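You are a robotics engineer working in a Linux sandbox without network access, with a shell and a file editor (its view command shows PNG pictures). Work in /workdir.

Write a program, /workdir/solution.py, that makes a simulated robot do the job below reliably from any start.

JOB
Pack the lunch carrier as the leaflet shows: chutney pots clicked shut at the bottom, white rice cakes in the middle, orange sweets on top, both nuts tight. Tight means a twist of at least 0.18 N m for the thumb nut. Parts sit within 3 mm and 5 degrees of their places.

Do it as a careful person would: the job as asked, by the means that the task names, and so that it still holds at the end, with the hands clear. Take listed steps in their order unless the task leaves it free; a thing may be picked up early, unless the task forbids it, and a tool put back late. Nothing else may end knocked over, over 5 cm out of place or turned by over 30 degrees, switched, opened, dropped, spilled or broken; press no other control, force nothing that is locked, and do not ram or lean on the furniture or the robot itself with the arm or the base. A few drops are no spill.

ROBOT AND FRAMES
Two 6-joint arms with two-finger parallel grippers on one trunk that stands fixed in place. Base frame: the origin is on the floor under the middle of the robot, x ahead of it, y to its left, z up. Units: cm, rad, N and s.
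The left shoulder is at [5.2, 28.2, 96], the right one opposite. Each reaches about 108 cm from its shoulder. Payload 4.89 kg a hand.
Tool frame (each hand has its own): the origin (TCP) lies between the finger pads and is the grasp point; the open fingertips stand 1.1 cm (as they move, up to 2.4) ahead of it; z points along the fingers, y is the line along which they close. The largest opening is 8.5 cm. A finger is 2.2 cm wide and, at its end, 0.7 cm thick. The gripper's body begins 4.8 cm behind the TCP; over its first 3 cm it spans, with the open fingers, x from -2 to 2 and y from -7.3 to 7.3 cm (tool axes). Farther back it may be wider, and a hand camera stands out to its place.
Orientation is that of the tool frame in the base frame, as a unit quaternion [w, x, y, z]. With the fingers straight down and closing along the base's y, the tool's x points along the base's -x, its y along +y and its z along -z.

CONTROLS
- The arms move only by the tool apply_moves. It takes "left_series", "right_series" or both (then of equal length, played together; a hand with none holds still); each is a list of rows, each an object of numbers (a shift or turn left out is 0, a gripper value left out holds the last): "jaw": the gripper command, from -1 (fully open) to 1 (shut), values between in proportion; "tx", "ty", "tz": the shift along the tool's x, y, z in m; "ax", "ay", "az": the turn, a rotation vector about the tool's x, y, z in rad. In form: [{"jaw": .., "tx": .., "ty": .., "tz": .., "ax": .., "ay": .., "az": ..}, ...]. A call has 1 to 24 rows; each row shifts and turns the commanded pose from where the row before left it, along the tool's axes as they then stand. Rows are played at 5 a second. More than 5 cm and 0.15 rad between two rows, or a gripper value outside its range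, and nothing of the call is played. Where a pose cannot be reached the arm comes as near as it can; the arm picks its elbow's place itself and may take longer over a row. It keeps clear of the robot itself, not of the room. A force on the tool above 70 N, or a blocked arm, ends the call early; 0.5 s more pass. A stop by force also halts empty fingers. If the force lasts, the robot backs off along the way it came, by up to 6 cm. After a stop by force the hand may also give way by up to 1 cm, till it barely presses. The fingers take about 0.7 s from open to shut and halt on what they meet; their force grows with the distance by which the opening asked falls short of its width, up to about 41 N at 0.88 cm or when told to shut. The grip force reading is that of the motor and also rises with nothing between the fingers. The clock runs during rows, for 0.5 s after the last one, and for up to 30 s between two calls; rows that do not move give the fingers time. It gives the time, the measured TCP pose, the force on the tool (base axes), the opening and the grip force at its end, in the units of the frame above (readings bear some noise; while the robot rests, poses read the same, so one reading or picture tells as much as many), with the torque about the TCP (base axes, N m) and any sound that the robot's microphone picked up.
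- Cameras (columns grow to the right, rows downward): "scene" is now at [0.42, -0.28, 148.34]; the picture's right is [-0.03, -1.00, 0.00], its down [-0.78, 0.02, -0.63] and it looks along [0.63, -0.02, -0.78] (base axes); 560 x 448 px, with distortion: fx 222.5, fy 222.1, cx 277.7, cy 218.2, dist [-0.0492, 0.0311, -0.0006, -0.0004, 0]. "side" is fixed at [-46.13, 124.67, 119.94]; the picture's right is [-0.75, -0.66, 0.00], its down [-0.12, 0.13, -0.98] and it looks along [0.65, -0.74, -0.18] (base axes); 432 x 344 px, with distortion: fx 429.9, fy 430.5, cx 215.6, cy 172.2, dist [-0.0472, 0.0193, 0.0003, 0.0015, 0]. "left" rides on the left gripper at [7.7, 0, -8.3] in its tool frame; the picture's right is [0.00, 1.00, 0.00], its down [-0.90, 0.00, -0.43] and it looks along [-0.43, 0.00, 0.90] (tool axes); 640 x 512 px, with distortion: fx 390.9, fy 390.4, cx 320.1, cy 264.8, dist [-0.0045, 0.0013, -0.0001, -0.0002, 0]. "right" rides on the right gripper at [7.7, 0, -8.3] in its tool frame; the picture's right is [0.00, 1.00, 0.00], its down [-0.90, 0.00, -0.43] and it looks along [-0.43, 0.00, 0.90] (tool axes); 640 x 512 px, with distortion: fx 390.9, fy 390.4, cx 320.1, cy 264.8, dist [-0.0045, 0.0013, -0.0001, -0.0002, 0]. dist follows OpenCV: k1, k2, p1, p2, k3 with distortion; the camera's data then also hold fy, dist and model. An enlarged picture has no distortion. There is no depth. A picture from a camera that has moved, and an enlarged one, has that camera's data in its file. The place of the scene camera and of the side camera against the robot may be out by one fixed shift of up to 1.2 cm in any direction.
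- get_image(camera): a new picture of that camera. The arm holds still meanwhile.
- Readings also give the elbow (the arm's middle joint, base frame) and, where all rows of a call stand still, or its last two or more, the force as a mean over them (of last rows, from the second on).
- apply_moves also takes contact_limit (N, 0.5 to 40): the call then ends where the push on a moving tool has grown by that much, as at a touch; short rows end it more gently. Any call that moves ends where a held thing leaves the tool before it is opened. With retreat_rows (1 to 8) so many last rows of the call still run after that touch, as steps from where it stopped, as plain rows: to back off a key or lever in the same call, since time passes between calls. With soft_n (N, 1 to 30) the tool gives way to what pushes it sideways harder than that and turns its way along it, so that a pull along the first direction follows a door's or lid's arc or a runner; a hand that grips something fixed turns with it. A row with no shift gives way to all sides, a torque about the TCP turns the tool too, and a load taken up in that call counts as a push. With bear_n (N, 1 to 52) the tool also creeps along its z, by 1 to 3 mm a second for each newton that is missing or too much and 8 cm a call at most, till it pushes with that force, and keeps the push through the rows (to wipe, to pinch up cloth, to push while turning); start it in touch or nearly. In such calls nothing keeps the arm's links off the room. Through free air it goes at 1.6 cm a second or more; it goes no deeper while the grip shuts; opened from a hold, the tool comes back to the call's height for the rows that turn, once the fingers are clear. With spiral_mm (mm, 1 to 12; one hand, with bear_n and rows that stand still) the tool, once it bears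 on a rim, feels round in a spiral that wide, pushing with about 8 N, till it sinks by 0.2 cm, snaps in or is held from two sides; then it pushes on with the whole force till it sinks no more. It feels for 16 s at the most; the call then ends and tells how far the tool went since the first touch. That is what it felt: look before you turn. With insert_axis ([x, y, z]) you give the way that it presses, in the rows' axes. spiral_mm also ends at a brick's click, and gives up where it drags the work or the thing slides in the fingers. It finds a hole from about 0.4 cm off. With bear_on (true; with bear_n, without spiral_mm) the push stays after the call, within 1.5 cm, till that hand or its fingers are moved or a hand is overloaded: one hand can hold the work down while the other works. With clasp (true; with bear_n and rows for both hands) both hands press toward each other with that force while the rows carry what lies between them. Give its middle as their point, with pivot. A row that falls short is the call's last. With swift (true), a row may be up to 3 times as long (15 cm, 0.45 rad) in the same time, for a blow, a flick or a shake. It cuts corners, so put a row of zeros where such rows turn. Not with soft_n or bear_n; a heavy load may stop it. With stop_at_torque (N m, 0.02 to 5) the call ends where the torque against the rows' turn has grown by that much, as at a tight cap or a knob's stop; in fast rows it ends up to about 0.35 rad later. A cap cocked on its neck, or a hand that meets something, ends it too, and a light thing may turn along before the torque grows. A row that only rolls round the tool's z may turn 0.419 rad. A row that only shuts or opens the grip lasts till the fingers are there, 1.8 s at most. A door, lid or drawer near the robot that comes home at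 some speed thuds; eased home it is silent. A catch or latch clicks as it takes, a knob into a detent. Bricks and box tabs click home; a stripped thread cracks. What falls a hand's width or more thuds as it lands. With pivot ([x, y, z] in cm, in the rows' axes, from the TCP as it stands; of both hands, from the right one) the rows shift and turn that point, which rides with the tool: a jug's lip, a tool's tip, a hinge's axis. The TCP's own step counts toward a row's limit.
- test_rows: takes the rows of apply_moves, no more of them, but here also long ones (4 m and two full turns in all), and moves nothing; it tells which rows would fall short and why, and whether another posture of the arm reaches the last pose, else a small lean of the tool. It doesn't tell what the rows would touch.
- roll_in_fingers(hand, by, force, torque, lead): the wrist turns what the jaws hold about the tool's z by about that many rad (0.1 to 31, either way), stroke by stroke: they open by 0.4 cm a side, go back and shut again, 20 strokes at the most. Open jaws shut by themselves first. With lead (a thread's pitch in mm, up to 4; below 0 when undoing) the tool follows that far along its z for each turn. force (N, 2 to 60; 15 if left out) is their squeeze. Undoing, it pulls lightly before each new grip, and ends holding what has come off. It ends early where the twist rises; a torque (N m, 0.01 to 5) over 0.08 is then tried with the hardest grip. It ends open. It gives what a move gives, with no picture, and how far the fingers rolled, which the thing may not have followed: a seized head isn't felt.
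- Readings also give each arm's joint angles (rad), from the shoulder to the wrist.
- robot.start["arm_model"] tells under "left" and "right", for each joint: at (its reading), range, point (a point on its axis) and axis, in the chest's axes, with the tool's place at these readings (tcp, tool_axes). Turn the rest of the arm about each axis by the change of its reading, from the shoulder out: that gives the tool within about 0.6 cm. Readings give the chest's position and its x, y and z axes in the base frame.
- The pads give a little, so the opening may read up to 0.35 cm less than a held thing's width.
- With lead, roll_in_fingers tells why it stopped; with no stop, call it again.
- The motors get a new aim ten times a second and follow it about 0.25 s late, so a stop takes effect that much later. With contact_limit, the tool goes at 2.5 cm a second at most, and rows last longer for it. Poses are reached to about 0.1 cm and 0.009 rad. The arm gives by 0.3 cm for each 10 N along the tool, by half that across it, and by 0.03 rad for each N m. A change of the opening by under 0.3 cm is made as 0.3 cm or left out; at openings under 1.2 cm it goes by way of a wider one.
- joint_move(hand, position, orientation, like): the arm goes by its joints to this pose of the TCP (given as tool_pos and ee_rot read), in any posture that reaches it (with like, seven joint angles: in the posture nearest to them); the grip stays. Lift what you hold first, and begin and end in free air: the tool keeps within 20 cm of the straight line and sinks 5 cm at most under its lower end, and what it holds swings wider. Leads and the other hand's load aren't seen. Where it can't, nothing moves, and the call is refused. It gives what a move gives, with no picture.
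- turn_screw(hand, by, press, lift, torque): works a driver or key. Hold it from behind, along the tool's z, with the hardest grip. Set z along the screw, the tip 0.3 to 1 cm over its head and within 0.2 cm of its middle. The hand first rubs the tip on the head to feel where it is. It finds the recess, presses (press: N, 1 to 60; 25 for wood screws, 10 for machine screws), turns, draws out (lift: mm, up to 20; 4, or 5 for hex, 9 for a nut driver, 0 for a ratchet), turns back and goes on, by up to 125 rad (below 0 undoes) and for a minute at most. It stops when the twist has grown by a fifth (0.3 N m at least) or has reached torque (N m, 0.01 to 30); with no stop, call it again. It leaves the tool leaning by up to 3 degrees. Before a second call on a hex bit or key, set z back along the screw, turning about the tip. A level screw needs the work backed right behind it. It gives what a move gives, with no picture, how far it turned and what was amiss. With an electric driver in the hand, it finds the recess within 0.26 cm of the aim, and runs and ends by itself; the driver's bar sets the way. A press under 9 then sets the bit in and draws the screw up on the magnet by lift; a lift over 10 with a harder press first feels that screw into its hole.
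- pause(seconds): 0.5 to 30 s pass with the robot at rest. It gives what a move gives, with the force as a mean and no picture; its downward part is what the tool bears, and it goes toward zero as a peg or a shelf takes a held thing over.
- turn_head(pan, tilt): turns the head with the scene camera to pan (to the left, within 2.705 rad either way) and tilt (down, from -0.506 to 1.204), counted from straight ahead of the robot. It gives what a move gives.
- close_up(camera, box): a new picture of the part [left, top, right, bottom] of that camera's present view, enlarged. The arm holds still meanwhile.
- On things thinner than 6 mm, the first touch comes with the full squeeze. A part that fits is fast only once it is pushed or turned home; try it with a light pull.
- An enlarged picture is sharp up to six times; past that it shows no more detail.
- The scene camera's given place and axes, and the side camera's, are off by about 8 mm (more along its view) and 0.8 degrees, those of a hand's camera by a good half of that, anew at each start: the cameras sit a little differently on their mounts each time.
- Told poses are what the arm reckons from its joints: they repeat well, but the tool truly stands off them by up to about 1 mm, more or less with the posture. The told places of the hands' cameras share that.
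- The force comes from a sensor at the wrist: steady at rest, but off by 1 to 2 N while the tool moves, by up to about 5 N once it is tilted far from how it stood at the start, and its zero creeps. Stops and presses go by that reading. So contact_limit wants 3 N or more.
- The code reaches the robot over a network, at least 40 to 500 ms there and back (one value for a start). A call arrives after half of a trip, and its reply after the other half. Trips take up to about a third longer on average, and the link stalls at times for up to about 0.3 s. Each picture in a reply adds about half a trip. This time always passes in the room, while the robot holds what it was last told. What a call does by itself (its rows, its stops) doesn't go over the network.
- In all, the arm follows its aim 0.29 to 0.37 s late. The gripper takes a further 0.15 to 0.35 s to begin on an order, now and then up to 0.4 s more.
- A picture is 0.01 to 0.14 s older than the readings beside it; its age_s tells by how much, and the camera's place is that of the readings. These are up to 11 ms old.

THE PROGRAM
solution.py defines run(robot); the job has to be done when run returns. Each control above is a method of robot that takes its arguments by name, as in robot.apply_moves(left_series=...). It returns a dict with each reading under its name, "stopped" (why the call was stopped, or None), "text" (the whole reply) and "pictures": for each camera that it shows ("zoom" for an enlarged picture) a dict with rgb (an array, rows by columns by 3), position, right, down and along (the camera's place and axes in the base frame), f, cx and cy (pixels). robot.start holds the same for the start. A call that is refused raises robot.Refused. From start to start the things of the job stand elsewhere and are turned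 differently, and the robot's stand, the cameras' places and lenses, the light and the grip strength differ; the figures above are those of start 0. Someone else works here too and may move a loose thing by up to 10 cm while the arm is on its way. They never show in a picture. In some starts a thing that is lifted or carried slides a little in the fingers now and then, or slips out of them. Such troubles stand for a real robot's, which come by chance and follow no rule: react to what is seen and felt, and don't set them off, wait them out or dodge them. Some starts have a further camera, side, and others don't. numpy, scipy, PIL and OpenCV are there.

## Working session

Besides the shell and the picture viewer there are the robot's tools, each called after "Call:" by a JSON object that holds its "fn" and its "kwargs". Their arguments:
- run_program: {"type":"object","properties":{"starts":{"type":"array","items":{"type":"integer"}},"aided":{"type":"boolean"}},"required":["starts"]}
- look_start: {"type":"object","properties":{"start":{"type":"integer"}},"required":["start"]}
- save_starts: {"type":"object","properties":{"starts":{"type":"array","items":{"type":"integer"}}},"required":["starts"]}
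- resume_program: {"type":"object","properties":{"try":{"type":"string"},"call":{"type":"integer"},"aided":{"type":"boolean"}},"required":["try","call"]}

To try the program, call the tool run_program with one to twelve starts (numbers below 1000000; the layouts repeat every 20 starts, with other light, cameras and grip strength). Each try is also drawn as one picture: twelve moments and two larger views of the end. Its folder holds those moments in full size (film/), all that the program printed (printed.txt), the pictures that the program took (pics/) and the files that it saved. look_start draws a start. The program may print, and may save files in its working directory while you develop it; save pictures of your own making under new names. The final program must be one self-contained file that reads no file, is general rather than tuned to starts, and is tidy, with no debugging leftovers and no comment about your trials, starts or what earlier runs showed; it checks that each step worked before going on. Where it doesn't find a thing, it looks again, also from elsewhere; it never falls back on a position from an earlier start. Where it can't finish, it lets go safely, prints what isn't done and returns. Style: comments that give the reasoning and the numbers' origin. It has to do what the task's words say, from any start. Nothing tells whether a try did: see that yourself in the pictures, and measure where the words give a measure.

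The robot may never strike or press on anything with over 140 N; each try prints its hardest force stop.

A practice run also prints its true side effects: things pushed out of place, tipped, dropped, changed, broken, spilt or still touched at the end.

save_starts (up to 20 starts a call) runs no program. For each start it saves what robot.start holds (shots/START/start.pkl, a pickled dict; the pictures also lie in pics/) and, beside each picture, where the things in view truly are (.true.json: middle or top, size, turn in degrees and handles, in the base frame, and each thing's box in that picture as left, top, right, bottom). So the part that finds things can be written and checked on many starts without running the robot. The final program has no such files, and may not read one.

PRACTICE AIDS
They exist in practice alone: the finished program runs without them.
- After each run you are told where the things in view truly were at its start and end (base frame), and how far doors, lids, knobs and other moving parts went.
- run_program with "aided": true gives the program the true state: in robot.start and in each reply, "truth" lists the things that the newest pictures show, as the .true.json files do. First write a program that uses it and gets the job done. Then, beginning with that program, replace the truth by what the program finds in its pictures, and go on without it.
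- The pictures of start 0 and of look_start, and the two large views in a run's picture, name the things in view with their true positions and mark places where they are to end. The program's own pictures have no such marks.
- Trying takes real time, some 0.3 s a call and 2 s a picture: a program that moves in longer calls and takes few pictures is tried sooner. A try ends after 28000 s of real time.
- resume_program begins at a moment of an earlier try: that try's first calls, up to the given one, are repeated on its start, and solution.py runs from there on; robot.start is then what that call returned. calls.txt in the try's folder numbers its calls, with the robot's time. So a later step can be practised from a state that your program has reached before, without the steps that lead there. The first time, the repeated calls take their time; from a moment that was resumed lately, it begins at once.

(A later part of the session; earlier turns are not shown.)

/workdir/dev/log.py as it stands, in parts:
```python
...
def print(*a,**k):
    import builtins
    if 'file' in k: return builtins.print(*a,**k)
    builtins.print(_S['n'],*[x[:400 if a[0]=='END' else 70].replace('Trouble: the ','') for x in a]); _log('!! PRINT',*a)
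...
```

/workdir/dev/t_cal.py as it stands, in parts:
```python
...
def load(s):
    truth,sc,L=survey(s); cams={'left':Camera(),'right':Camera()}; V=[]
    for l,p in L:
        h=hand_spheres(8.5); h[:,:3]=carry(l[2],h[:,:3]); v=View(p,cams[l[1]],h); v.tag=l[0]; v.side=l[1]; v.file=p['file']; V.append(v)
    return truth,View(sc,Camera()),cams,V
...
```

```bash
cd /workdir && cmp solution.py dev/final_074.py && echo same; wc solution.py; cat tmp/hid.py; echo ------; cat tmp/v.py; ls; ls -d */ | head -30
```

```text
same
  1872  12895 100570 solution.py
import sys,glob,json,cv2,numpy as np
sys.path.insert(0,'tmp'); from v import D
cols=[]
for s in (130,132,136,137,138,139):
    x,y,a=map(float,D[s].split('|')[0].split()); a=np.radians(a); col=[]
    for z,test in ((78.0,lambda h:(h[0]<8 or h[0]>170) and h[1]>110),(84.6,lambda h:8<=h[0]<25 and h[1]>120)):
        best=np.zeros((210,210,3),np.uint8)
        for j in sorted(glob.glob(f'runs/069_start{s}/pics/*[ft].json'),key=lambda p:int(p.split('/')[-1].split('_')[0])):
            c=json.load(open(j)); P=np.array(c['position']); R=np.array([c['right'],c['down'],c['along']])
            if c['along'][2]>-.93 or not 100<P[2]<118 or np.hypot(P[0]-x,P[1]-y)>9: continue
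            pr=lambda p:(lambda q:q[:,:2]/q[:,2:]*c['f']+(c['cx'],c['cy']))((np.atleast_2d(p)-P)@R.T)
            im=cv2.imread(j[:-4]+'png'); H=cv2.cvtColor(cv2.blur(im,(9,9)),cv2.COLOR_BGR2HSV)
            W=[np.array((x-k*np.sin(a),y+k*np.cos(a),z)) for k in (3,-3)]
            if all(test(H[int(v),int(u)]) for u,v in pr(W)):
                u,v=pr((x,y,z))[0].astype(int); best=cv2.resize(im[v-120:v+120,u-120:u+120],(210,210)); cv2.putText(best,f"{s} {j.split('/')[-1][:3]}",(2,12),0,.4,(0,255,255))
        col.append(best)
    cols.append(np.vstack(col))
cv2.imwrite('tmp/hidden.png',np.hstack(cols))
------
import numpy as np
D={149:"70.9 -5 -53|70.9 -5 70.9 -5 70.8 -5 70.9 -5 71 -5.1|73.4 -3.1 73.3 -3.1 68.5 -6.7 68.5 -6.7 68.6 -6.8 73.4 -3.1|66.4 .9 75.4 -10.9",
152:"63.5 -3.3 -55|63.5 -3.3|66 -1.6 60.9 -5.1 65.9 -1.7 61 -5 66 -1.6 61 -5 66 -1.6 61 -5|59.3 2.8 67.8 -9.4",
153:"67.9 13.3 -51|68 13.3 68 13.3 68 13.4 67.9 13.3 67.9 13.3|65.6 11.5 70.3 15.2 65.6 11.5 70.3 15.2 65.6 11.5 70.3 15.2|63.2 19 72.6 7.5",
154:"64.2 9.3 -40|64.2 9.4 64.2 9.3 64.2 9.4 64.2 9.4 64.2 9.5|62.3 7.2 66.2 11.7 62.3 7.1 66.1 11.7 62.3 7.2 66.1 11.6 62.3 7.2 66.1 11.7|69.9 4.6 58.5 14.1",
155:"69 1.6 -44|69 1.6 69.1 1.7|71.1 3.8 71.1 3.8 71.1 3.8|74.4 -3.6 63.7 6.7",
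156:"67.6 0 -50|67.6 0 67.6 0 67.7 0 67.7 .1 67.6 .1|65.5 -1.8 65.5 -1.8 65.3 -1.9 70 2 70 1.9 69.8 1.9 70 2 65.5 -1.8|72.4 -5.7 62.9 5.7",
157:"77.2 -3.2 -49|77.2 -3.1 77.2 -3.2 77.3 -3.1 77.2 -3.1 77.1 -3.1|75 -5 74.9 -5.1 79.4 -1.2 79.5 -1 79.4 -1.2 75 -5 79.5 -1 75 -5|82 -8.8 72.3 2.4",
158:"72.4 -3.8 -37|72.5 -3.8 72.4 -3.8 72.4 -3.9 72.5 -3.8 72.5 -3.8|74.2 -1.3 70.7 -6.1 74.3 -1.4 70.7 -6.2 74.2 -1.4 70.6 -6.1 74.2 -1.3 70.7 -6.2|66.5 .7 78.3 -8.3",
159:"63.1 -4.1 -47|63.1 -4.1 63 -4.1|65.3 -2 61 -6.2 65.2 -2 61 -6.1 65.2 -2 60.9 -6.1|68.2 -9.5 58 1.2",
160:"72.6 -3.1 -45|72.6 -3 72.5 -3 72.5 -3 72.6 -3.1 72.6 -3.1|70.5 -5.2 70.5 -5.1 70.5 -5.2 74.7 -.9 74.7 -.9 74.7 -.9 74.7 -.9 70.5 -5.2|67.3 2.1 77.8 -8.3",
161:"72 -3.5 -41|72 -3.5 71.9 -3.4 71.9 -3.4 72 -3.5 72.1 -3.5|74 -1.1 73.9 -1 73.9 -1.2 70.1 -5.7 70.1 -5.6 70.1 -5.7|77.6 -8.3 66.4 1.3",
162:"69.2 6.8 -43|69.3 6.9 69.2 6.7 69.2 6.8 69.2 6.8 69.3 6.9|67.2 4.6 71.3 8.9 71.2 9 71.1 8.9 67.2 4.7 67.1 4.8 67.2 4.6 71.1 8.9|63.8 11.8 74.6 1.7"}
if __name__=='__main__':
  for s,t in D.items():
    f,*G=[np.array(x.split(),float) for x in t.split('|')]; o=[]
    for g,places in zip(G,([0],[3j,-3j],[7.4,-7.4])):
        z=(g[::2]+1j*g[1::2]-f[0]-1j*f[1])*np.exp(-1j*np.radians(f[2])); o.append('%d: %.1f'%(len(z),10*np.abs(z[:,None]-places).min(1).max()))
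    print(s,'worst mm  discs',o[0],' contents',o[1],' nuts',o[2])
dev
pics
runs
shots
solution.py
src
start0
tmp
dev/
pics/
runs/
shots/
src/
start0/
tmp/
```

```bash
cd /workdir && ls -d runs/074* && ls runs/074_start163 && cat runs/074_start163/printed.txt && ls runs/074_start163/pics | wc -l && ls runs/074_start163/pics | grep png | tr '\n' ' '; for s in 165 166 167 168 169 174; do echo; echo "== $s"; cat runs/074_start$s/printed.txt; done
```

```text
runs/074_start163
runs/074_start164
runs/074_start165
runs/074_start166
runs/074_start167
runs/074_start168
runs/074_start169
runs/074_start170
runs/074_start171
runs/074_start172
runs/074_start173
runs/074_start174
calls.txt
film
film.png
pics
printed.txt
solution.py
Trouble: the fingers missed the pot lid.
The carrier is packed.
270
000_left.png 000_right.png 000_scene.png 000_side.png 002_scene.png 007_left.png 010_left.png 012_left.png 015_left.png 018_left.png 020_left.png 023_left.png 025_left.png 028_left.png 032_right.png 034_right.png 037_right.png 039_right.png 042_right.png 044_right.png 047_right.png 049_right.png 052_right.png 059_left.png 066_left.png 070_left.png 071_left.png 075_left.png 088_left.png 094_right.png 101_right.png 105_right.png 106_right.png 112_right.png 123_right.png 127_right.png 134_right.png 137_right.png 138_right.png 144_right.png 155_right.png 158_right.png 165_right.png 168_right.png 169_right.png 174_right.png 185_right.png 194_right.png 198_right.png 219_left.png 221_left.png 223_left.png 225_left.png 230_right.png 232_right.png 234_right.png 236_right.png 239_right.png 241_right.png 243_right.png 245_right.png 247_right.png 251_right.png 256_right.png 260_right.png 261_right.png 267_right.png 277_right.png 288_right.png 294_left.png 300_left.png 303_left.png 304_left.png 308_left.png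 317_left.png 322_right.png 329_right.png 333_right.png 334_right.png 339_right.png 350_right.png 353_right.png 358_right.png 361_right.png 362_right.png 368_right.png 378_right.png 383_left.png 390_left.png 393_left.png 394_left.png 399_left.png 410_left.png 415_right.png 421_right.png 424_right.png 425_right.png 428_right.png 438_right.png 441_right.png 447_right.png 450_right.png 451_right.png 457_right.png 465_right.png 468_right.png 474_right.png 477_right.png 478_right.png 484_right.png 494_right.png 499_left.png 504_left.png 508_left.png 509_left.png 514_left.png 523_left.png 526_left.png 532_left.png 537_left.png 538_left.png 542_left.png 552_left.png 563_right.png 669_left.png 672_left.png 678_left.png 682_left.png 683_left.png 688_left.png 699_left.png 712_left.png 818_right.png 831_left.png 870_left.png 
== 165
Trouble: the handle does not go down.
Trouble: the handle has slipped out.
Trouble: the chutney pot is not where it was.
Trouble: the chutney pot has slipped out.
Trouble: the chutney pot has slipped out.
The carrier is packed.

== 166
Trouble: the fingers missed the pot lid.
The carrier is packed.

== 167
Trouble: the fingers missed the pot lid.
Trouble: the handle has slipped out.
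Trouble: the tin does not go down.
The carrier is packed.

== 168
The carrier is packed.

== 169
Trouble: the chutney pot has slipped out.
The carrier is packed.

== 174
Trouble: the chutney pot has slipped out.
Trouble: the fingers missed the pot lid.
Trouble: the rice cake has slipped out.
The carrier is packed.
```

```bash
cd /workdir && cat > tmp/hid74.py <<'E'
import glob,json,cv2,numpy as np
D={163:(66.8,-4.5,-47),165:(68.5,1.7,-42),166:(63.9,-4,-50),167:(71.2,-3.8,-44),168:(72.5,-2.9,-43),169:(70.9,-5,-52),174:(64.2,9.4,-41)}
for s,(x,y,a) in D.items():
    T=[]
    for j in sorted(glob.glob(f'runs/074_start{s}/pics/*t.json'),key=lambda p:int(p.split('/')[-1].split('_')[0])):
        c=json.load(open(j)); P=np.array(c['position']); R=np.array([c['right'],c['down'],c['along']])
        if c['along'][2]>-.93 or not 98<P[2]<122 or np.hypot(P[0]-x,P[1]-y)>10: continue
        q=(np.array((x,y,81.))-P)@R.T; u,v=(q[:2]/q[2]*c['f']+(c['cx'],c['cy'])).astype(int)
        im=cv2.copyMakeBorder(cv2.imread(j[:-4]+'png'),200,200,200,200,0); h=int(9*c['f']/q[2])
        t=cv2.resize(im[v+200-h:v+200+h,u+200-h:u+200+h],(130,130),interpolation=cv2.INTER_AREA)
        cv2.putText(t,f"{s} {j.split('/')[-1][:3]}",(2,11),0,.38,(0,255,255)); T.append(t)
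    D[s]=T; print(s,len(T))
n=max(map(len,D.values()))
cv2.imwrite('tmp/hidden74.png',np.vstack([np.hstack(T+[np.zeros_like(T[0])]*(n-len(T))) for T in D.values()]))
E
python3 tmp/hid74.py
```

```text
163 24
165 34
166 24
167 26
168 22
169 24
174 28
```

```bash
cd /workdir && cat > tmp/hid74.py <<'E'
import glob,json,cv2,numpy as np
D={163:(66.8,-4.5,-47),165:(68.5,1.7,-42),166:(63.9,-4,-50),167:(71.2,-3.8,-44),168:(72.5,-2.9,-43),169:(70.9,-5,-52),174:(64.2,9.4,-41)}
for s,(x,y,a) in D.items():
    T=[]
    for j in sorted(glob.glob(f'runs/074_start{s}/pics/*t.json'),key=lambda p:int(p.split('/')[-1].split('_')[0])):
        c=json.load(open(j)); P=np.array(c['position']); R=np.array([c['right'],c['down'],c['along']])
        if c['along'][2]>-.93 or not 98<P[2]<122 or np.hypot(P[0]-x,P[1]-y)>10: continue
        q=(np.array((x,y,81.))-P)@R.T; u,v=(q[:2]/q[2]*c['f']+(c['cx'],c['cy'])).astype(int)
        im=cv2.copyMakeBorder(cv2.imread(j[:-4]+'png'),200,200,200,200,0); h=int(9*c['f']/q[2])
        t=cv2.resize(im[v+200-h:v+200+h,u+200-h:u+200+h],(130,130),interpolation=cv2.INTER_AREA)
        cv2.putText(t,f"{s} {j.split('/')[-1][:3]}",(2,11),0,.38,(0,255,255)); T.append(t)
    T+= [np.zeros_like(T[0])]*(-len(T)%12)
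    D[s]=np.vstack([np.hstack(T[i:i+12]) for i in range(0,len(T),12)])
cv2.imwrite('tmp/hidden74a.png',np.vstack([D[s] for s in (163,165,166)]))
cv2.imwrite('tmp/hidden74b.png',np.vstack([D[s] for s in (167,168,169,174)]))
E
python3 tmp/hid74.py
```

```text
(no output)
```

View /workdir/tmp/hidden74a.png

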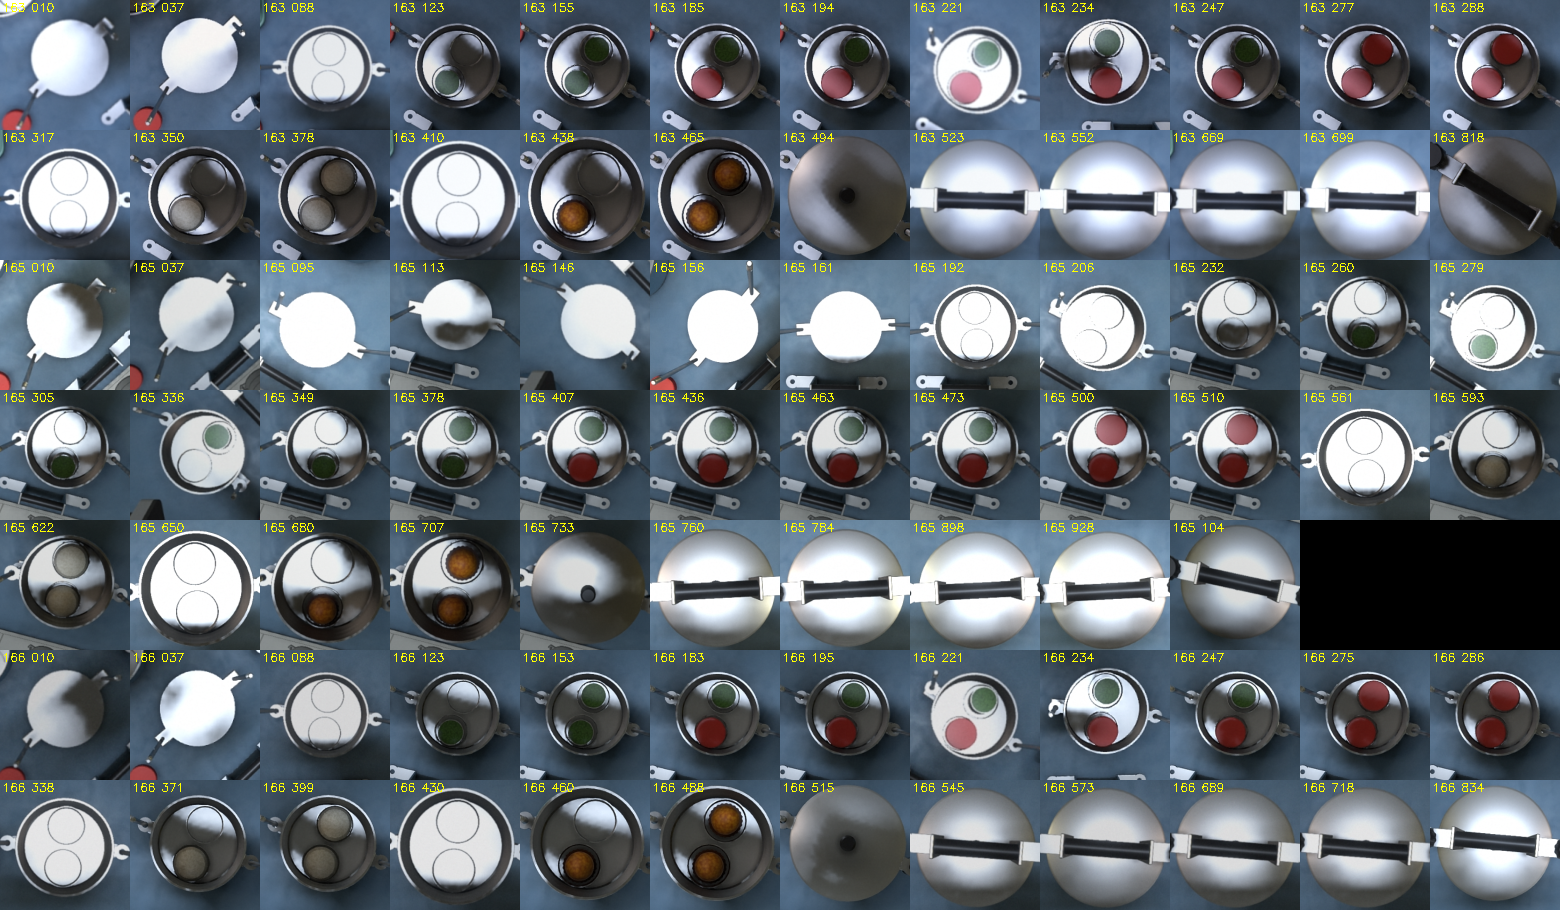

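View /workdir/tmp/hidden74b.png

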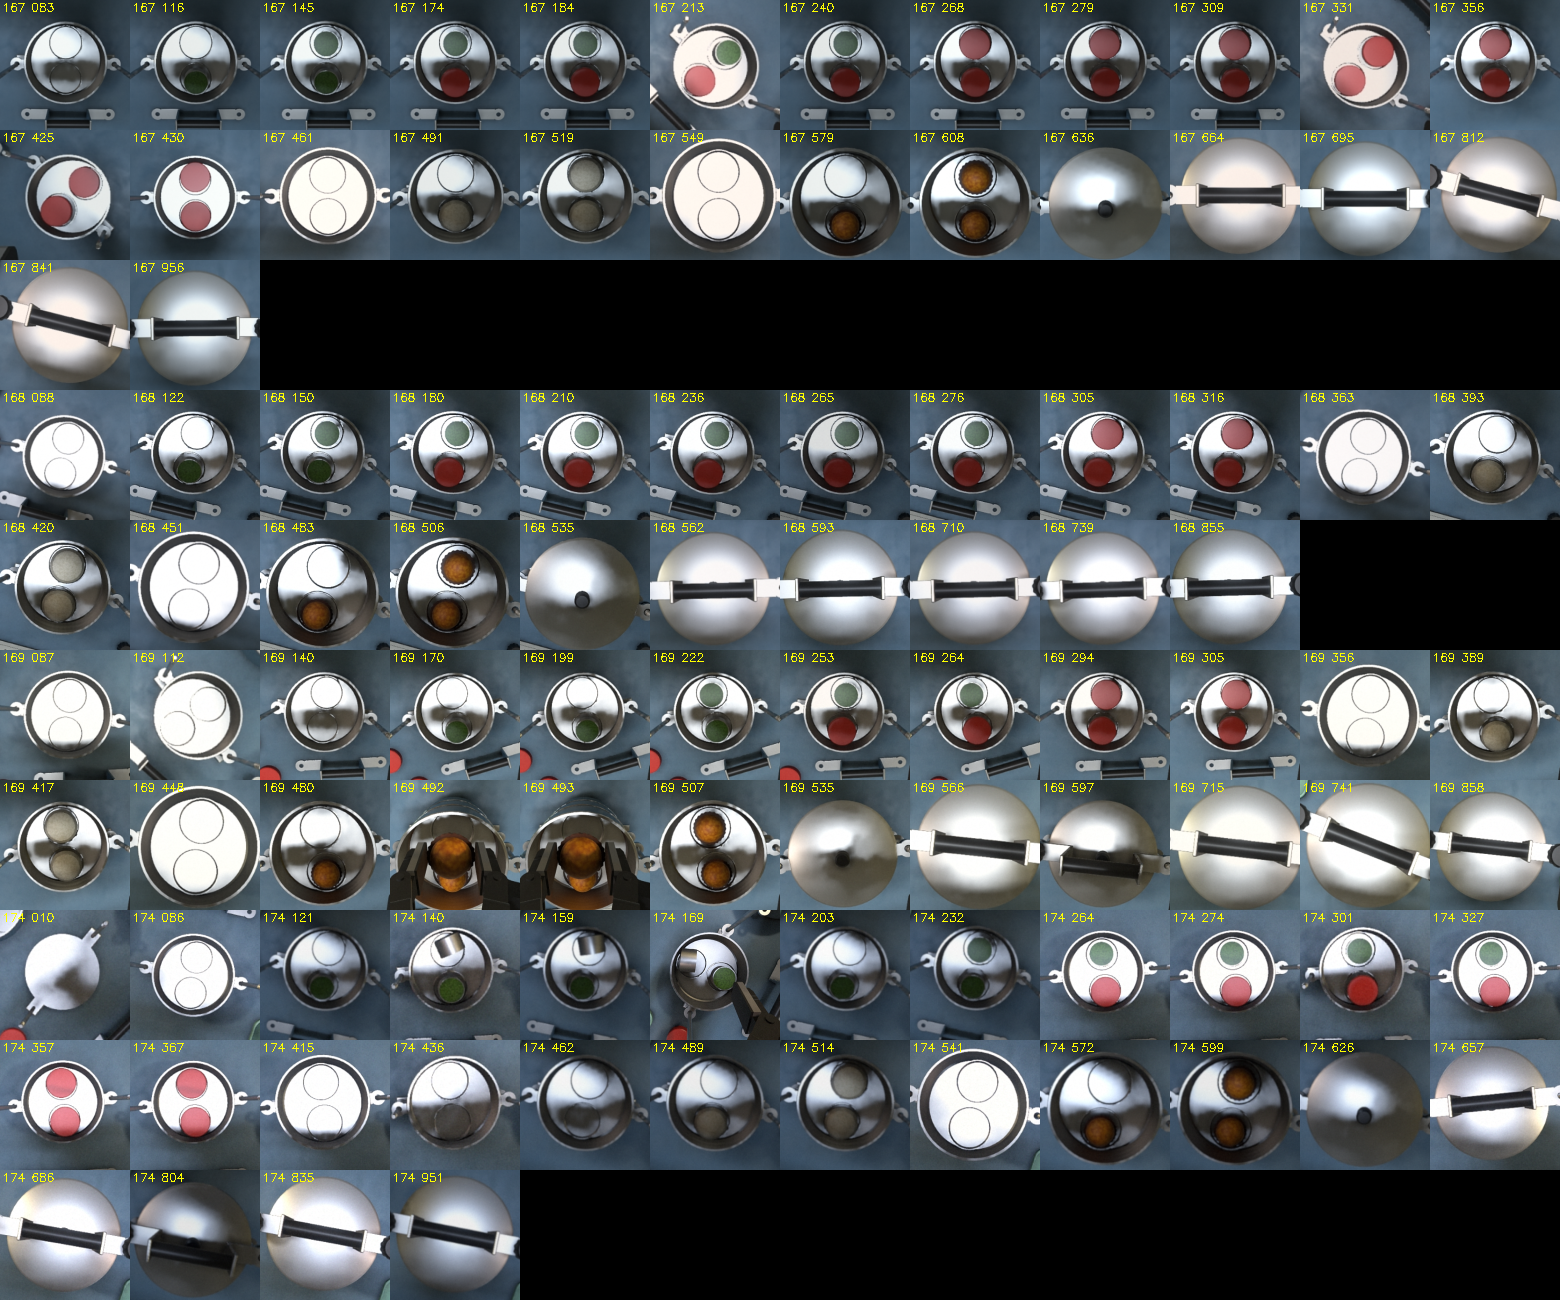

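```bash
cd /workdir && for s in $(seq 163 174); do echo "== $s $(cmp -s runs/074_start$s/solution.py solution.py && echo final)"; cat runs/074_start$s/printed.txt; echo; done; sed -n 180,200p runs/074_start163/calls.txt; grep -nEi "truth|open\(|imwrite|pickle|debug|trial|earlier run|start [0-9]" solution.py | head; grep -nE "^(def|class) |^    def " solution.py
```

```text
== 163 final
Trouble: the fingers missed the pot lid.
The carrier is packed.

== 164 final
Trouble: the pot lid is not where it was.
Trouble: the tin has slipped out.
Trouble: the carrier lid has slipped out.
The carrier is packed.

== 165 final
Trouble: the handle does not go down.
Trouble: the handle has slipped out.
Trouble: the chutney pot is not where it was.
Trouble: the chutney pot has slipped out.
Trouble: the chutney pot has slipped out.
The carrier is packed.

== 166 final
Trouble: the fingers missed the pot lid.
The carrier is packed.

== 167 final
Trouble: the fingers missed the pot lid.
Trouble: the handle has slipped out.
Trouble: the tin does not go down.
The carrier is packed.

== 168 final
The carrier is packed.

== 169 final
Trouble: the chutney pot has slipped out.
The carrier is packed.

== 170 final
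The carrier is packed.

== 171 final
The carrier is packed.

== 172 final
Trouble: no thumb nut in sight.
Trouble: the handle is not where it was.
The carrier is packed.

== 173 final
The carrier is packed.

== 174 final
Trouble: the chutney pot has slipped out.
Trouble: the fingers missed the pot lid.
Trouble: the rice cake has slipped out.
The carrier is packed.

180 353.6 s apply_moves
181 355.1 s apply_moves
182 356.1 s apply_moves
183 357.3 s apply_moves
184 359.2 s apply_moves
185 363.7 s apply_moves
186 367.9 s apply_moves
187 368.1 s get_image
188 371.9 s apply_moves
189 372.1 s get_image
190 374.6 s apply_moves
191 374.8 s get_image
192 377.8 s apply_moves
193 378.0 s get_image
194 381.8 s apply_moves
195 385.8 s apply_moves
196 387.4 s apply_moves
197 387.6 s get_image
198 390.0 s apply_moves
199 390.2 s get_image
200 392.9 s apply_moves
539:TRIALS = np.vstack([np.zeros(6), RANDOM.uniform(-2, 2, (3000, 6))])
544:    Least squares alone may settle on a neighbouring edge, so trial poses are scored first."""
547:        trials = TRIALS * freedom * scale
548:        score = -0.1 * ((TRIALS * scale * (freedom > 0)) ** 2).sum(1)
552:                moved = np.clip(sensitivity(part, view, points, normals)[0] @ trials.T, -60, 60)
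558:        part.T = part.T @ pose(*trials[score.argmax()].reshape(2, 3))
14:class Trouble(Exception):
20:def pose(position=(0, 0, 0), turn=(0, 0, 0)):
27:def level(position, yaw=0.0):
31:def raised(T, height):
35:def carry(T, points):
39:def heading(T):
43:def tilt(T):
47:def turn_of(T):
51:def apart(A, B):
56:def wrap(angle, period=2 * np.pi):
60:def plan_grid(middle, reach, z, cell):
67:def unit(vectors):
71:def first(items):
80:def hand_pose(position, yaw, lean=0.0):
89:def ring(radius, z, x=0.0, y=0.0, span=(0, 360), count=32):
94:def stroke(*corners, count=8):
98:def both_ends(*lines):
102:def turned(*profile, x=0.0):
107:def eyelets(outer, z):
111:def block(top, radius=0.0, half=(0, 0), at=(0, 0), bottom=0.0, wall=np.inf):
117:def depth_outside(blocks, points):
130:def outside_corner(a, b):
134:class Look:
138:    def __init__(self, lines=(), bodies=(), under=()):
142:class Kind:
147:    def __init__(self, name, blocks, count=1, colour=None, patch_z=0.0, patch=None, period=0.0, walls=(), **edges):
156:    def bulk(self):
223:class Part:
224:    def __init__(self, kind, T, look=None):
228:    def middle(self):
231:    def distance(self, points):
234:    def beside(self, points):
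239:def in_leaflet(kind, middles, known):
246:def beads(a, b, radius):
252:def fingertip(width):
257:def hand_spheres(width):
273:def ramp(value, zero, one):
277:class Camera:
278:    def __init__(self):
283:class View:
286:    def __init__(self, picture, camera, fingers=(), scale=1.0):
299:    def mask_fingers(self):
308:    def mask(self, corners):
312:    def T(self):
315:    def project(self, points):
322:    def sample(image, pixels, how=cv2.INTER_LINEAR):
325:    def index(self, pixels):
329:    def shows(self, pixels):
332:    def tint(self):
336:    def likeness(self, colour):
353:def mosaic(views, grid, layer):
363:def find_table(views, z):
378:def learn_table_tint(views, table):
388:def propose(kind, views, table, count):
416:def edges_towards(part, eye):
438:def unhidden(placed, view, others):
449:def outline(part, view, others):
462:def edge_strength(view, pixels, normals, reach):
474:def nearest_edges(view, pixels, normals, reach):
484:def sensitivity(part, view, points, normals):
494:def adjust(parts, views, freedom, reaches, others=(), cameras=()):
523:def agreement(part, views, others=()):
533:def colour_share(part, view):
542:def locate(part, views, freedom, others=()):
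569:def lowest_point(kind, ups):
575:def unexplained_edges(view, known):
590:class Search:
594:    def __init__(self, kind, views, known, table):
612:    def score(self, turns, middles, slack, count, hiding=False):
631:    def supported(self, turns, middles):
641:    def draw(self, near, spread, count, tipped):
653:    def best(self, turns, middles, scores, count):
660:    def candidates(self, near, spread, tipped):
679:    def find(self, near, spread):
699:class Arm:
703:    def __init__(self, robot, side):
713:    def read(self, name):
717:    def pose(self):
722:    def width(self):
726:    def force(self):
730:    def holding(self):
734:    def bearing(self, T):
739:    def posture(self, T, tool_spheres):
767:    def bulk(self, tool, tool_spheres):
772:    def line(self, A, B, step=4.0):
785:    def take_reply(self, reply):
792:    def play(self, rows, **options):
795:    def move(self, *goals, step=4.0, feel=None):
824:    def settle(self, goal, point=(0, 0, 0)):
833:    def sink(self, depth, feel, step=0.5):
836:    def twist(self, angle, step=0.4, **limit):
845:    def jaws(self, width, gently=False):
856:    def look(self, scale=1.0):
864:class Grip:
870:    def __init__(self, wide, asked, width, loose, tip, y=0.0, yaws=(0.0, np.pi), spread=0.25):
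874:    def tool(self, yaw, lean):
882:class Pinch(Grip):
887:    def __init__(self, wide, asked, width, places, tip=0.4, head_on=False, **options):
891:    def tools(self):
897:def all_round(*heights, y=0.0):
901:def either_way(*points, yaw=0.0):
905:def end_to_end(height, radius):
940:def alike(kind, T):
945:def withdrawn(tools, distance, head_on=False):
952:def gaps(middles, radii, obstacles, within=3.0):
962:def awkwardness(arm, poses, width, obstacles, margin=0.1):
971:def plan_transfer(arms, part, goals, obstacles, leans):
996:def plan_rescue(arms, part, spots, obstacles):
1033:def plan_hold(helper, point, arm, tool, obstacles):
1048:def plan_path(arm, goal, width, obstacles, hubs):
1056:    def clear(poses, margin):
1085:def flat(kind):
1089:def among(part, parts, within=0.5):
1094:def viewpoint(target, yaw, lean, distance):
1099:class Bench:
1102:    def __init__(self, robot):
1111:    def all(self, kind):
1115:    def loose(self):
1119:    def covers(self):
1124:    def missing(self):
1128:    def tier(self):
1133:    def next_step(self):
1137:    def obstacles(self):
1140:    def air(self, height):
1144:    def set_table(self, table):
1158:    def other(self, arm):
1161:    def travel(self, arm, goal, height=3.5):
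1173:    def go(self, arm, goal, height=3.5):
1179:    def rest(self, arm):
1182:    def park(self, arm):
1187:    def view(self, arm, target, distance, yaw, lean, height=3.5):
1202:    def overview(self, arm, yaw):
1214:    def calibrate(self, arm, yaw):
1239:    def prepare(self, yaw):
1255:    def stand(self, kind, T):
1260:    def take_stock(self, views):
1283:    def find_carrier(self, views):
1309:    def shift_carrier(self, shift):
1313:    def see(self, part, view, freedom):
1328:    def follow_carrier(self, view, freedom):
1337:    def find_rods(self, view):
1348:    def close_views(self, part):
1355:    def examine(self, part):
1372:    def seek(self, kind, views):
1391:class Hands(Bench):
1393:    def reach(self, arm, part, grip, grasp):
1409:    def pick(self, arm, part, grip, grasp):
1425:    def way_out(self, part):
1436:    def check_hold(self, arm, play=0.15):
1453:    def lower(self, arm, goal, height):
1463:    def let_go(self, arm, rise):
1469:    def set_down(self, arm, goal):
1477:    def free_spots(self, part, berth=5):
1488:    def set_aside(self, part, limit):
1498:    def rescue(self, part):
1513:    def clear_ground(self):
1524:    def empty_hand(self, arm):
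1552:class Packer(Hands):
1554:    def __init__(self, robot):
1561:    def seat(self, step):
1569:    def accept(self, step, part):
1582:    def confirm(self, step, view):
1592:    def inspect(self):
1616:    def survey(self, yaw):
1635:    def pick(self, arm, part, grip, grasp):
1641:    def fetch(self, kind, seat):
1661:    def put(self, step):
1699:    def press_shut(self, cap):
1715:    def hold_down(self, arm, tool):
1731:    def grip_nut(self, arm, width):
1736:    def run_down(self, arm, step):
1755:    def tighten(self, arm):
1772:    def both_hands(self, nut, point):
1796:    def advance(self):
1834:    def undone(self):
1840:    def pack(self):
1857:    def stand_back(self):
1867:def run(robot):
```

```bash
cd /workdir && sed -n 1391,1452p solution.py; sed -n 1561,1615p solution.py; sed -n 1661,1714p solution.py; sed -n 195,215p runs/074_start163/calls.txt
```

```text
class Hands(Bench):

    def reach(self, arm, part, grip, grasp):
        """Brings the open fingers round the part, after a last look from just above it."""
        fallen = isinstance(grip, Pinch)
        distance = 5.0 if fallen else max(part.kind.height + 2, 5.5) - grip.tip
        back = withdrawn(part.T @ grasp, distance, grip.head_on) @ inv(part.T @ grasp)
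        arm.jaws(grip.wide)
        self.go(arm, back @ part.T @ grasp)
        supposed = part.T
        seen = self.see(part, arm.look(0.5), (0.1, 0.1, 0.1, 0, 0, 0) if fallen else flat(part.kind))
        if not (seen or fallen) or apart(part.T, supposed) > 0.6:
            raise Trouble(f"the {part.kind.name} is not where it was")
        arm.settle(back @ part.T @ grasp)
        goal = inv(back) @ arm.aim
        if arm.move(goal, step=0.22 if fallen else 0.5, feel=5) and np.linalg.norm((arm.aim - goal)[:3, 3]) > 0.4:
            raise Trouble(f"the fingers met something on the way to the {part.kind.name}")

    def pick(self, arm, part, grip, grasp):
        self.reach(arm, part, grip, grasp)
        for asked in grip.asked - 0.05 * np.arange(5):
            # Food is gripped no harder than needed. The jaws make no small steps, so they start afresh.
            arm.jaws(max(asked, 0), gently=part.kind is CAKE)
            if arm.read("gripper_force") > 1.0:
                break
            arm.jaws(grip.loose)
        arm.grip = grip
        if not arm.holding:
            arm.jaws(grip.loose)
            raise Trouble(f"the fingers missed the {part.kind.name}")
        arm.held, arm.held_at, arm.taken_from = part, inv(arm.pose) @ part.T, part.T
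        self.check_hold(arm, play=0.5)      # the closing fingers push the part to their middle
        arm.move(pose(self.way_out(part)) @ arm.aim, step=0.7)

    def way_out(self, part):
        """The first move with a part: up, unless it lies beside the carrier and under its eyelets,
        by which it would lift the tins."""
        frame = self.placed[0].T
        overhang = min((self.placed[self.tier].T - frame)[2, 3] + 3, 12)
        for x in RODS if self.tier and np.linalg.norm((part.middle - frame[:3, 3])[:2]) > 6.2 else ():
            rod = carry(frame, stroke((x, 0, 0), (x, 0, overhang), count=40))
            if 0 < part.distance(rod).min() < 1.15:
                return (*2.5 * unit((part.middle - rod[0])[:2]), 0.7)
        return 0, 0, 2

    def check_hold(self, arm, play=0.15):
        """Measures how the part sits in the fingers now. So close up, half the pixels are plenty,
        and faint edges in the hand's shadow stand out better. One picture tells little about
        depth, so a slide is believed only where it fits clearly better than a firm hold."""
        part = arm.held
        if not arm.holding:
            raise Trouble(f"the {part.kind.name} has slipped out")
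        if isinstance(arm.grip, Pinch):
            return
        views, others = [arm.look(0.5)], [other for other in self.parts if other is not part]
        firm, slid = (Part(part.kind, part.T, part.kind.held) for _ in range(2))
        slide = IN_HAND.get(part.kind, (0.06, 0.04, 0.3, 0, 0, 0))
        agreed, fit = max((locate(firm, views, play * flat(part.kind), others), firm),
                          (locate(slid, views, slide, others) - 0.07, slid), key=first)
        if agreed > SEEN:
            part.T, arm.held_at = fit.T, inv(arm.pose) @ fit.T

    def seat(self, step):
        """Where the part of this step is to go. What it sits on may itself be a millimetre out; making up
        for half of that leaves it near its place on both counts. A shut lid takes its pot along."""
        kind, base, offset = STEPS[step]
        under = self.placed[base].T
        share = 1 if kind is CAP and step in self.fastened else 0.5
        return (pose(share * (self.seat(base) - under)[:3, 3]) @ under if base else under) @ level(offset)

    def accept(self, step, part):
        """Counts the part as placed if it sits well within the 3 mm allowed: half of that at first, a little
        more with each new attempt. The rods see to it for what is threaded on them. A fastened part sits
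        lower than it was set down."""
        kind, base, _ = STEPS[step]
        off = inv(self.seat(step)) @ part.T
        allowed = np.clip(0.11 + 0.04 * self.attempts[step], 0.15, 0.25) if base else 0.7
        # An eyelet that lies beside its rod is out by at least 1.3 cm.
        unthreaded = kind.period and np.hypot(*off[:2, 3]) + ROD_X * abs(wrap(heading(off), kind.period)) > 0.9
        if part.kind is kind and np.hypot(*off[:2, 3]) < allowed and -0.9 < off[2, 3] < 0.25 and not unthreaded:
            self.placed[step] = part
        return step in self.placed

    def confirm(self, step, view):
        """Looks for the part of this step at its place, unless all of its kind are known to be elsewhere."""
        kind = STEPS[step][0]
        part = self.placed.pop(step, Part(kind, self.seat(step)))
        self.parts = [other for other in self.parts if other.kind is not kind or np.linalg.norm(other.middle - part.middle) > 0.7]
        if kind in self.missing and self.see(part, view, flat(kind)):
            self.parts.append(part)
            self.accept(step, part)
        return step in self.placed

    def inspect(self):
        """Looks down on the carrier, and notes which parts of the open tier are in their places;
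        tells whether the carrier is there."""
        frame, view = self.placed[0], None
        for arm in sorted(self.arms, key=lambda arm: arm.parked):
            yaw = heading(arm.aim @ FINGERS_DOWN)
            yaw += wrap(heading(frame.T) + np.pi / 2 - yaw, np.pi)      # a rod on either side of the fingers
            view = view or self.view(arm, carry(frame.T, (0, 0, ROD_TOP)), 21, yaw, -0.44)
        if not view:
            raise Trouble("no hand gets over the carrier")
        contents = list(itertools.takewhile(lambda step: not STEPS[step][0].period, range(self.tier + 1, len(STEPS) + 1)))
        filled = self.next_step and self.next_step not in contents
        # The lid has much the outline of the open tin: what tells is that it hides the contents.
        covered = filled and not any(self.see(self.placed[step], view, flat(STEPS[step][0]) / 6) for step in contents[-2:])
        seen = covered and self.confirm(self.next_step, view)
        if not seen and (seen := self.follow_carrier(view, FLAT / 2)):
            astray = self.covers or filled and STEPS[self.next_step][0] in self.missing      # and may lie on top
            for step in reversed(contents):
                hidden = step in self.placed and (astray or STEPS[step][0] is POT and any(
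                    apart(cap.T, self.placed[step].T) < 2 for cap in self.all(CAP)))
                if STEPS[step][1] in self.placed and not hidden:
                    self.confirm(step, view)
        return self.find_rods(view) or seen

    def put(self, step):
        """Takes the part over its place, aims by a picture that shows both, and sets it down."""
        kind, base, _ = STEPS[step]
        arm, goal = self.fetch(kind, self.seat(step))
        if kind is NUT:
            self.fastened.discard(step)
        turn = inv(self.seat(step)) @ goal
        if base == 0:   # high enough to show the rods' tips, then just over them
            rods = self.placed[0].T[2, 3] + ROD_TOP - goal[2, 3]
            high, low = rods + (3.5 if kind is NUT else 2.5), rods + 0.7 - (3.4 if kind is TIN else 0)
        else:
            high, low = self.placed[self.tier].T[2, 3] + TIN.height + 2 - goal[2, 3], (1.6 if kind is CAP else 1.0)
        aside = pose((-3 if kind is LID else 0, 0, 0))      # right over the carrier, the lid would hide it
        self.go(arm, raised(goal @ inv(arm.held_at), high) @ aside)
        self.check_hold(arm)
        view = arm.look()
        if not self.follow_carrier(view, (0.12, 0.12, 0, 0, 0, 0.003)):
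            raise Trouble("the carrier is not where it was")
        if kind is NUT:
            self.find_rods(view)
        elif base != self.tier:
            self.see(self.placed[base], view, (0.05, 0.05, 0, 0, 0, 0))
        arm.settle(raised(self.seat(step) @ turn @ inv(arm.held_at), high), arm.held_at[:3, 3])
        if arm.sink(high - low, feel=4):
            raise Trouble(f"the {kind.name} met something over its place")
        self.check_hold(arm)
        for shift in FEELING_ROUND:
            self.lower(arm, self.seat(step) @ turn @ shift, low)
            if kind is not NUT or arm.held.T[2, 3] - goal[2, 3] < 0.22:     # on the rod's tip, a nut is 0.4 too high
                break
        else:
            raise Trouble("the thumb nut does not go onto its rod")
        self.let_go(arm, 7)
        self.attempts[step] += 1
        self.inspect()
        if step not in self.placed and not any(apart(part.T, goal) < 1 for part in self.loose):
            raise Trouble(f"the {kind.name} is not in its place")

    def press_shut(self, cap):
        """Presses on the middle of the lid with the shut fingers, no harder than it takes. Under load
        the tool drifts a millimetre away from the shoulder and drags the pot along, so the push slants against that."""
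        arm = self.busy
        arm.jaws(0)
        on_top = hand_pose(carry(cap.T, (0, 0, CAP.height + fingertip(0))), heading(arm.aim @ FINGERS_DOWN))
        self.go(arm, raised(on_top, 3))
        arm.settle(raised(on_top, 0.5))
        push = np.r_[0.15 * unit((arm.base - cap.middle)[:2]), -1]
        for force in (25, 40):
            arm.move(pose(2.7 * push) @ arm.aim, feel=force, step=0.12)
            arm.move(raised(on_top, 0.5), step=0.5)
            if "snap" in arm.heard:
                return
        raise Trouble("the pot lid did not click")

195 385.8 s apply_moves
196 387.4 s apply_moves
197 387.6 s get_image
198 390.0 s apply_moves
199 390.2 s get_image
200 392.9 s apply_moves
201 393.1 s get_image
202 395.9 s apply_moves
203 396.1 s get_image
204 420.5 s apply_moves
205 420.7 s get_image
206 423.9 s apply_moves
207 424.1 s get_image
208 427.9 s apply_moves
209 428.1 s get_image
210 431.0 s apply_moves
211 431.2 s get_image
212 441.5 s apply_moves
213 441.7 s get_image
214 443.6 s apply_moves
215 448.1 s apply_moves
```

```bash
cd /workdir && for r in 069 070 071 074; do echo "run $r: $(cat runs/${r}_start*/printed.txt | grep -c 'missed the pot lid')"; done; for s in 166 167 174; do ls runs/074_start$s/pics | grep png | sort -n | awk -F_ '$1>170 && $1<330' | tr '\n' ' '; echo; done
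```

```text
run 069: 0
run 070: 0
run 071: 0
run 074: 4
172_right.png 183_right.png 195_right.png 198_right.png 219_left.png 221_left.png 223_left.png 225_left.png 230_right.png 232_right.png 234_right.png 236_right.png 239_right.png 241_right.png 243_right.png 245_right.png 247_right.png 251_right.png 256_right.png 260_right.png 261_right.png 267_right.png 275_right.png 286_right.png 292_left.png 297_left.png 301_left.png 312_left.png 318_left.png 321_left.png 322_left.png 327_left.png 
174_right.png 184_right.png 188_right.png 209_left.png 213_left.png 215_left.png 217_left.png 221_right.png 224_right.png 226_right.png 228_right.png 231_right.png 233_right.png 235_right.png 237_right.png 240_right.png 243_right.png 248_right.png 253_right.png 254_right.png 259_right.png 268_right.png 279_right.png 282_right.png 289_right.png 292_right.png 293_right.png 298_right.png 309_right.png 314_left.png 320_left.png 328_left.png 
171_left.png 176_left.png 194_right.png 196_right.png 198_right.png 200_right.png 203_right.png 206_right.png 212_right.png 215_right.png 216_right.png 222_right.png 232_right.png 238_left.png 244_left.png 247_left.png 248_left.png 254_left.png 264_left.png 274_left.png 279_right.png 298_left.png 301_left.png 303_left.png 305_left.png 309_right.png 311_right.png 313_right.png 315_right.png 319_left.png 321_left.png 323_left.png 325_left.png 327_left.png 
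```

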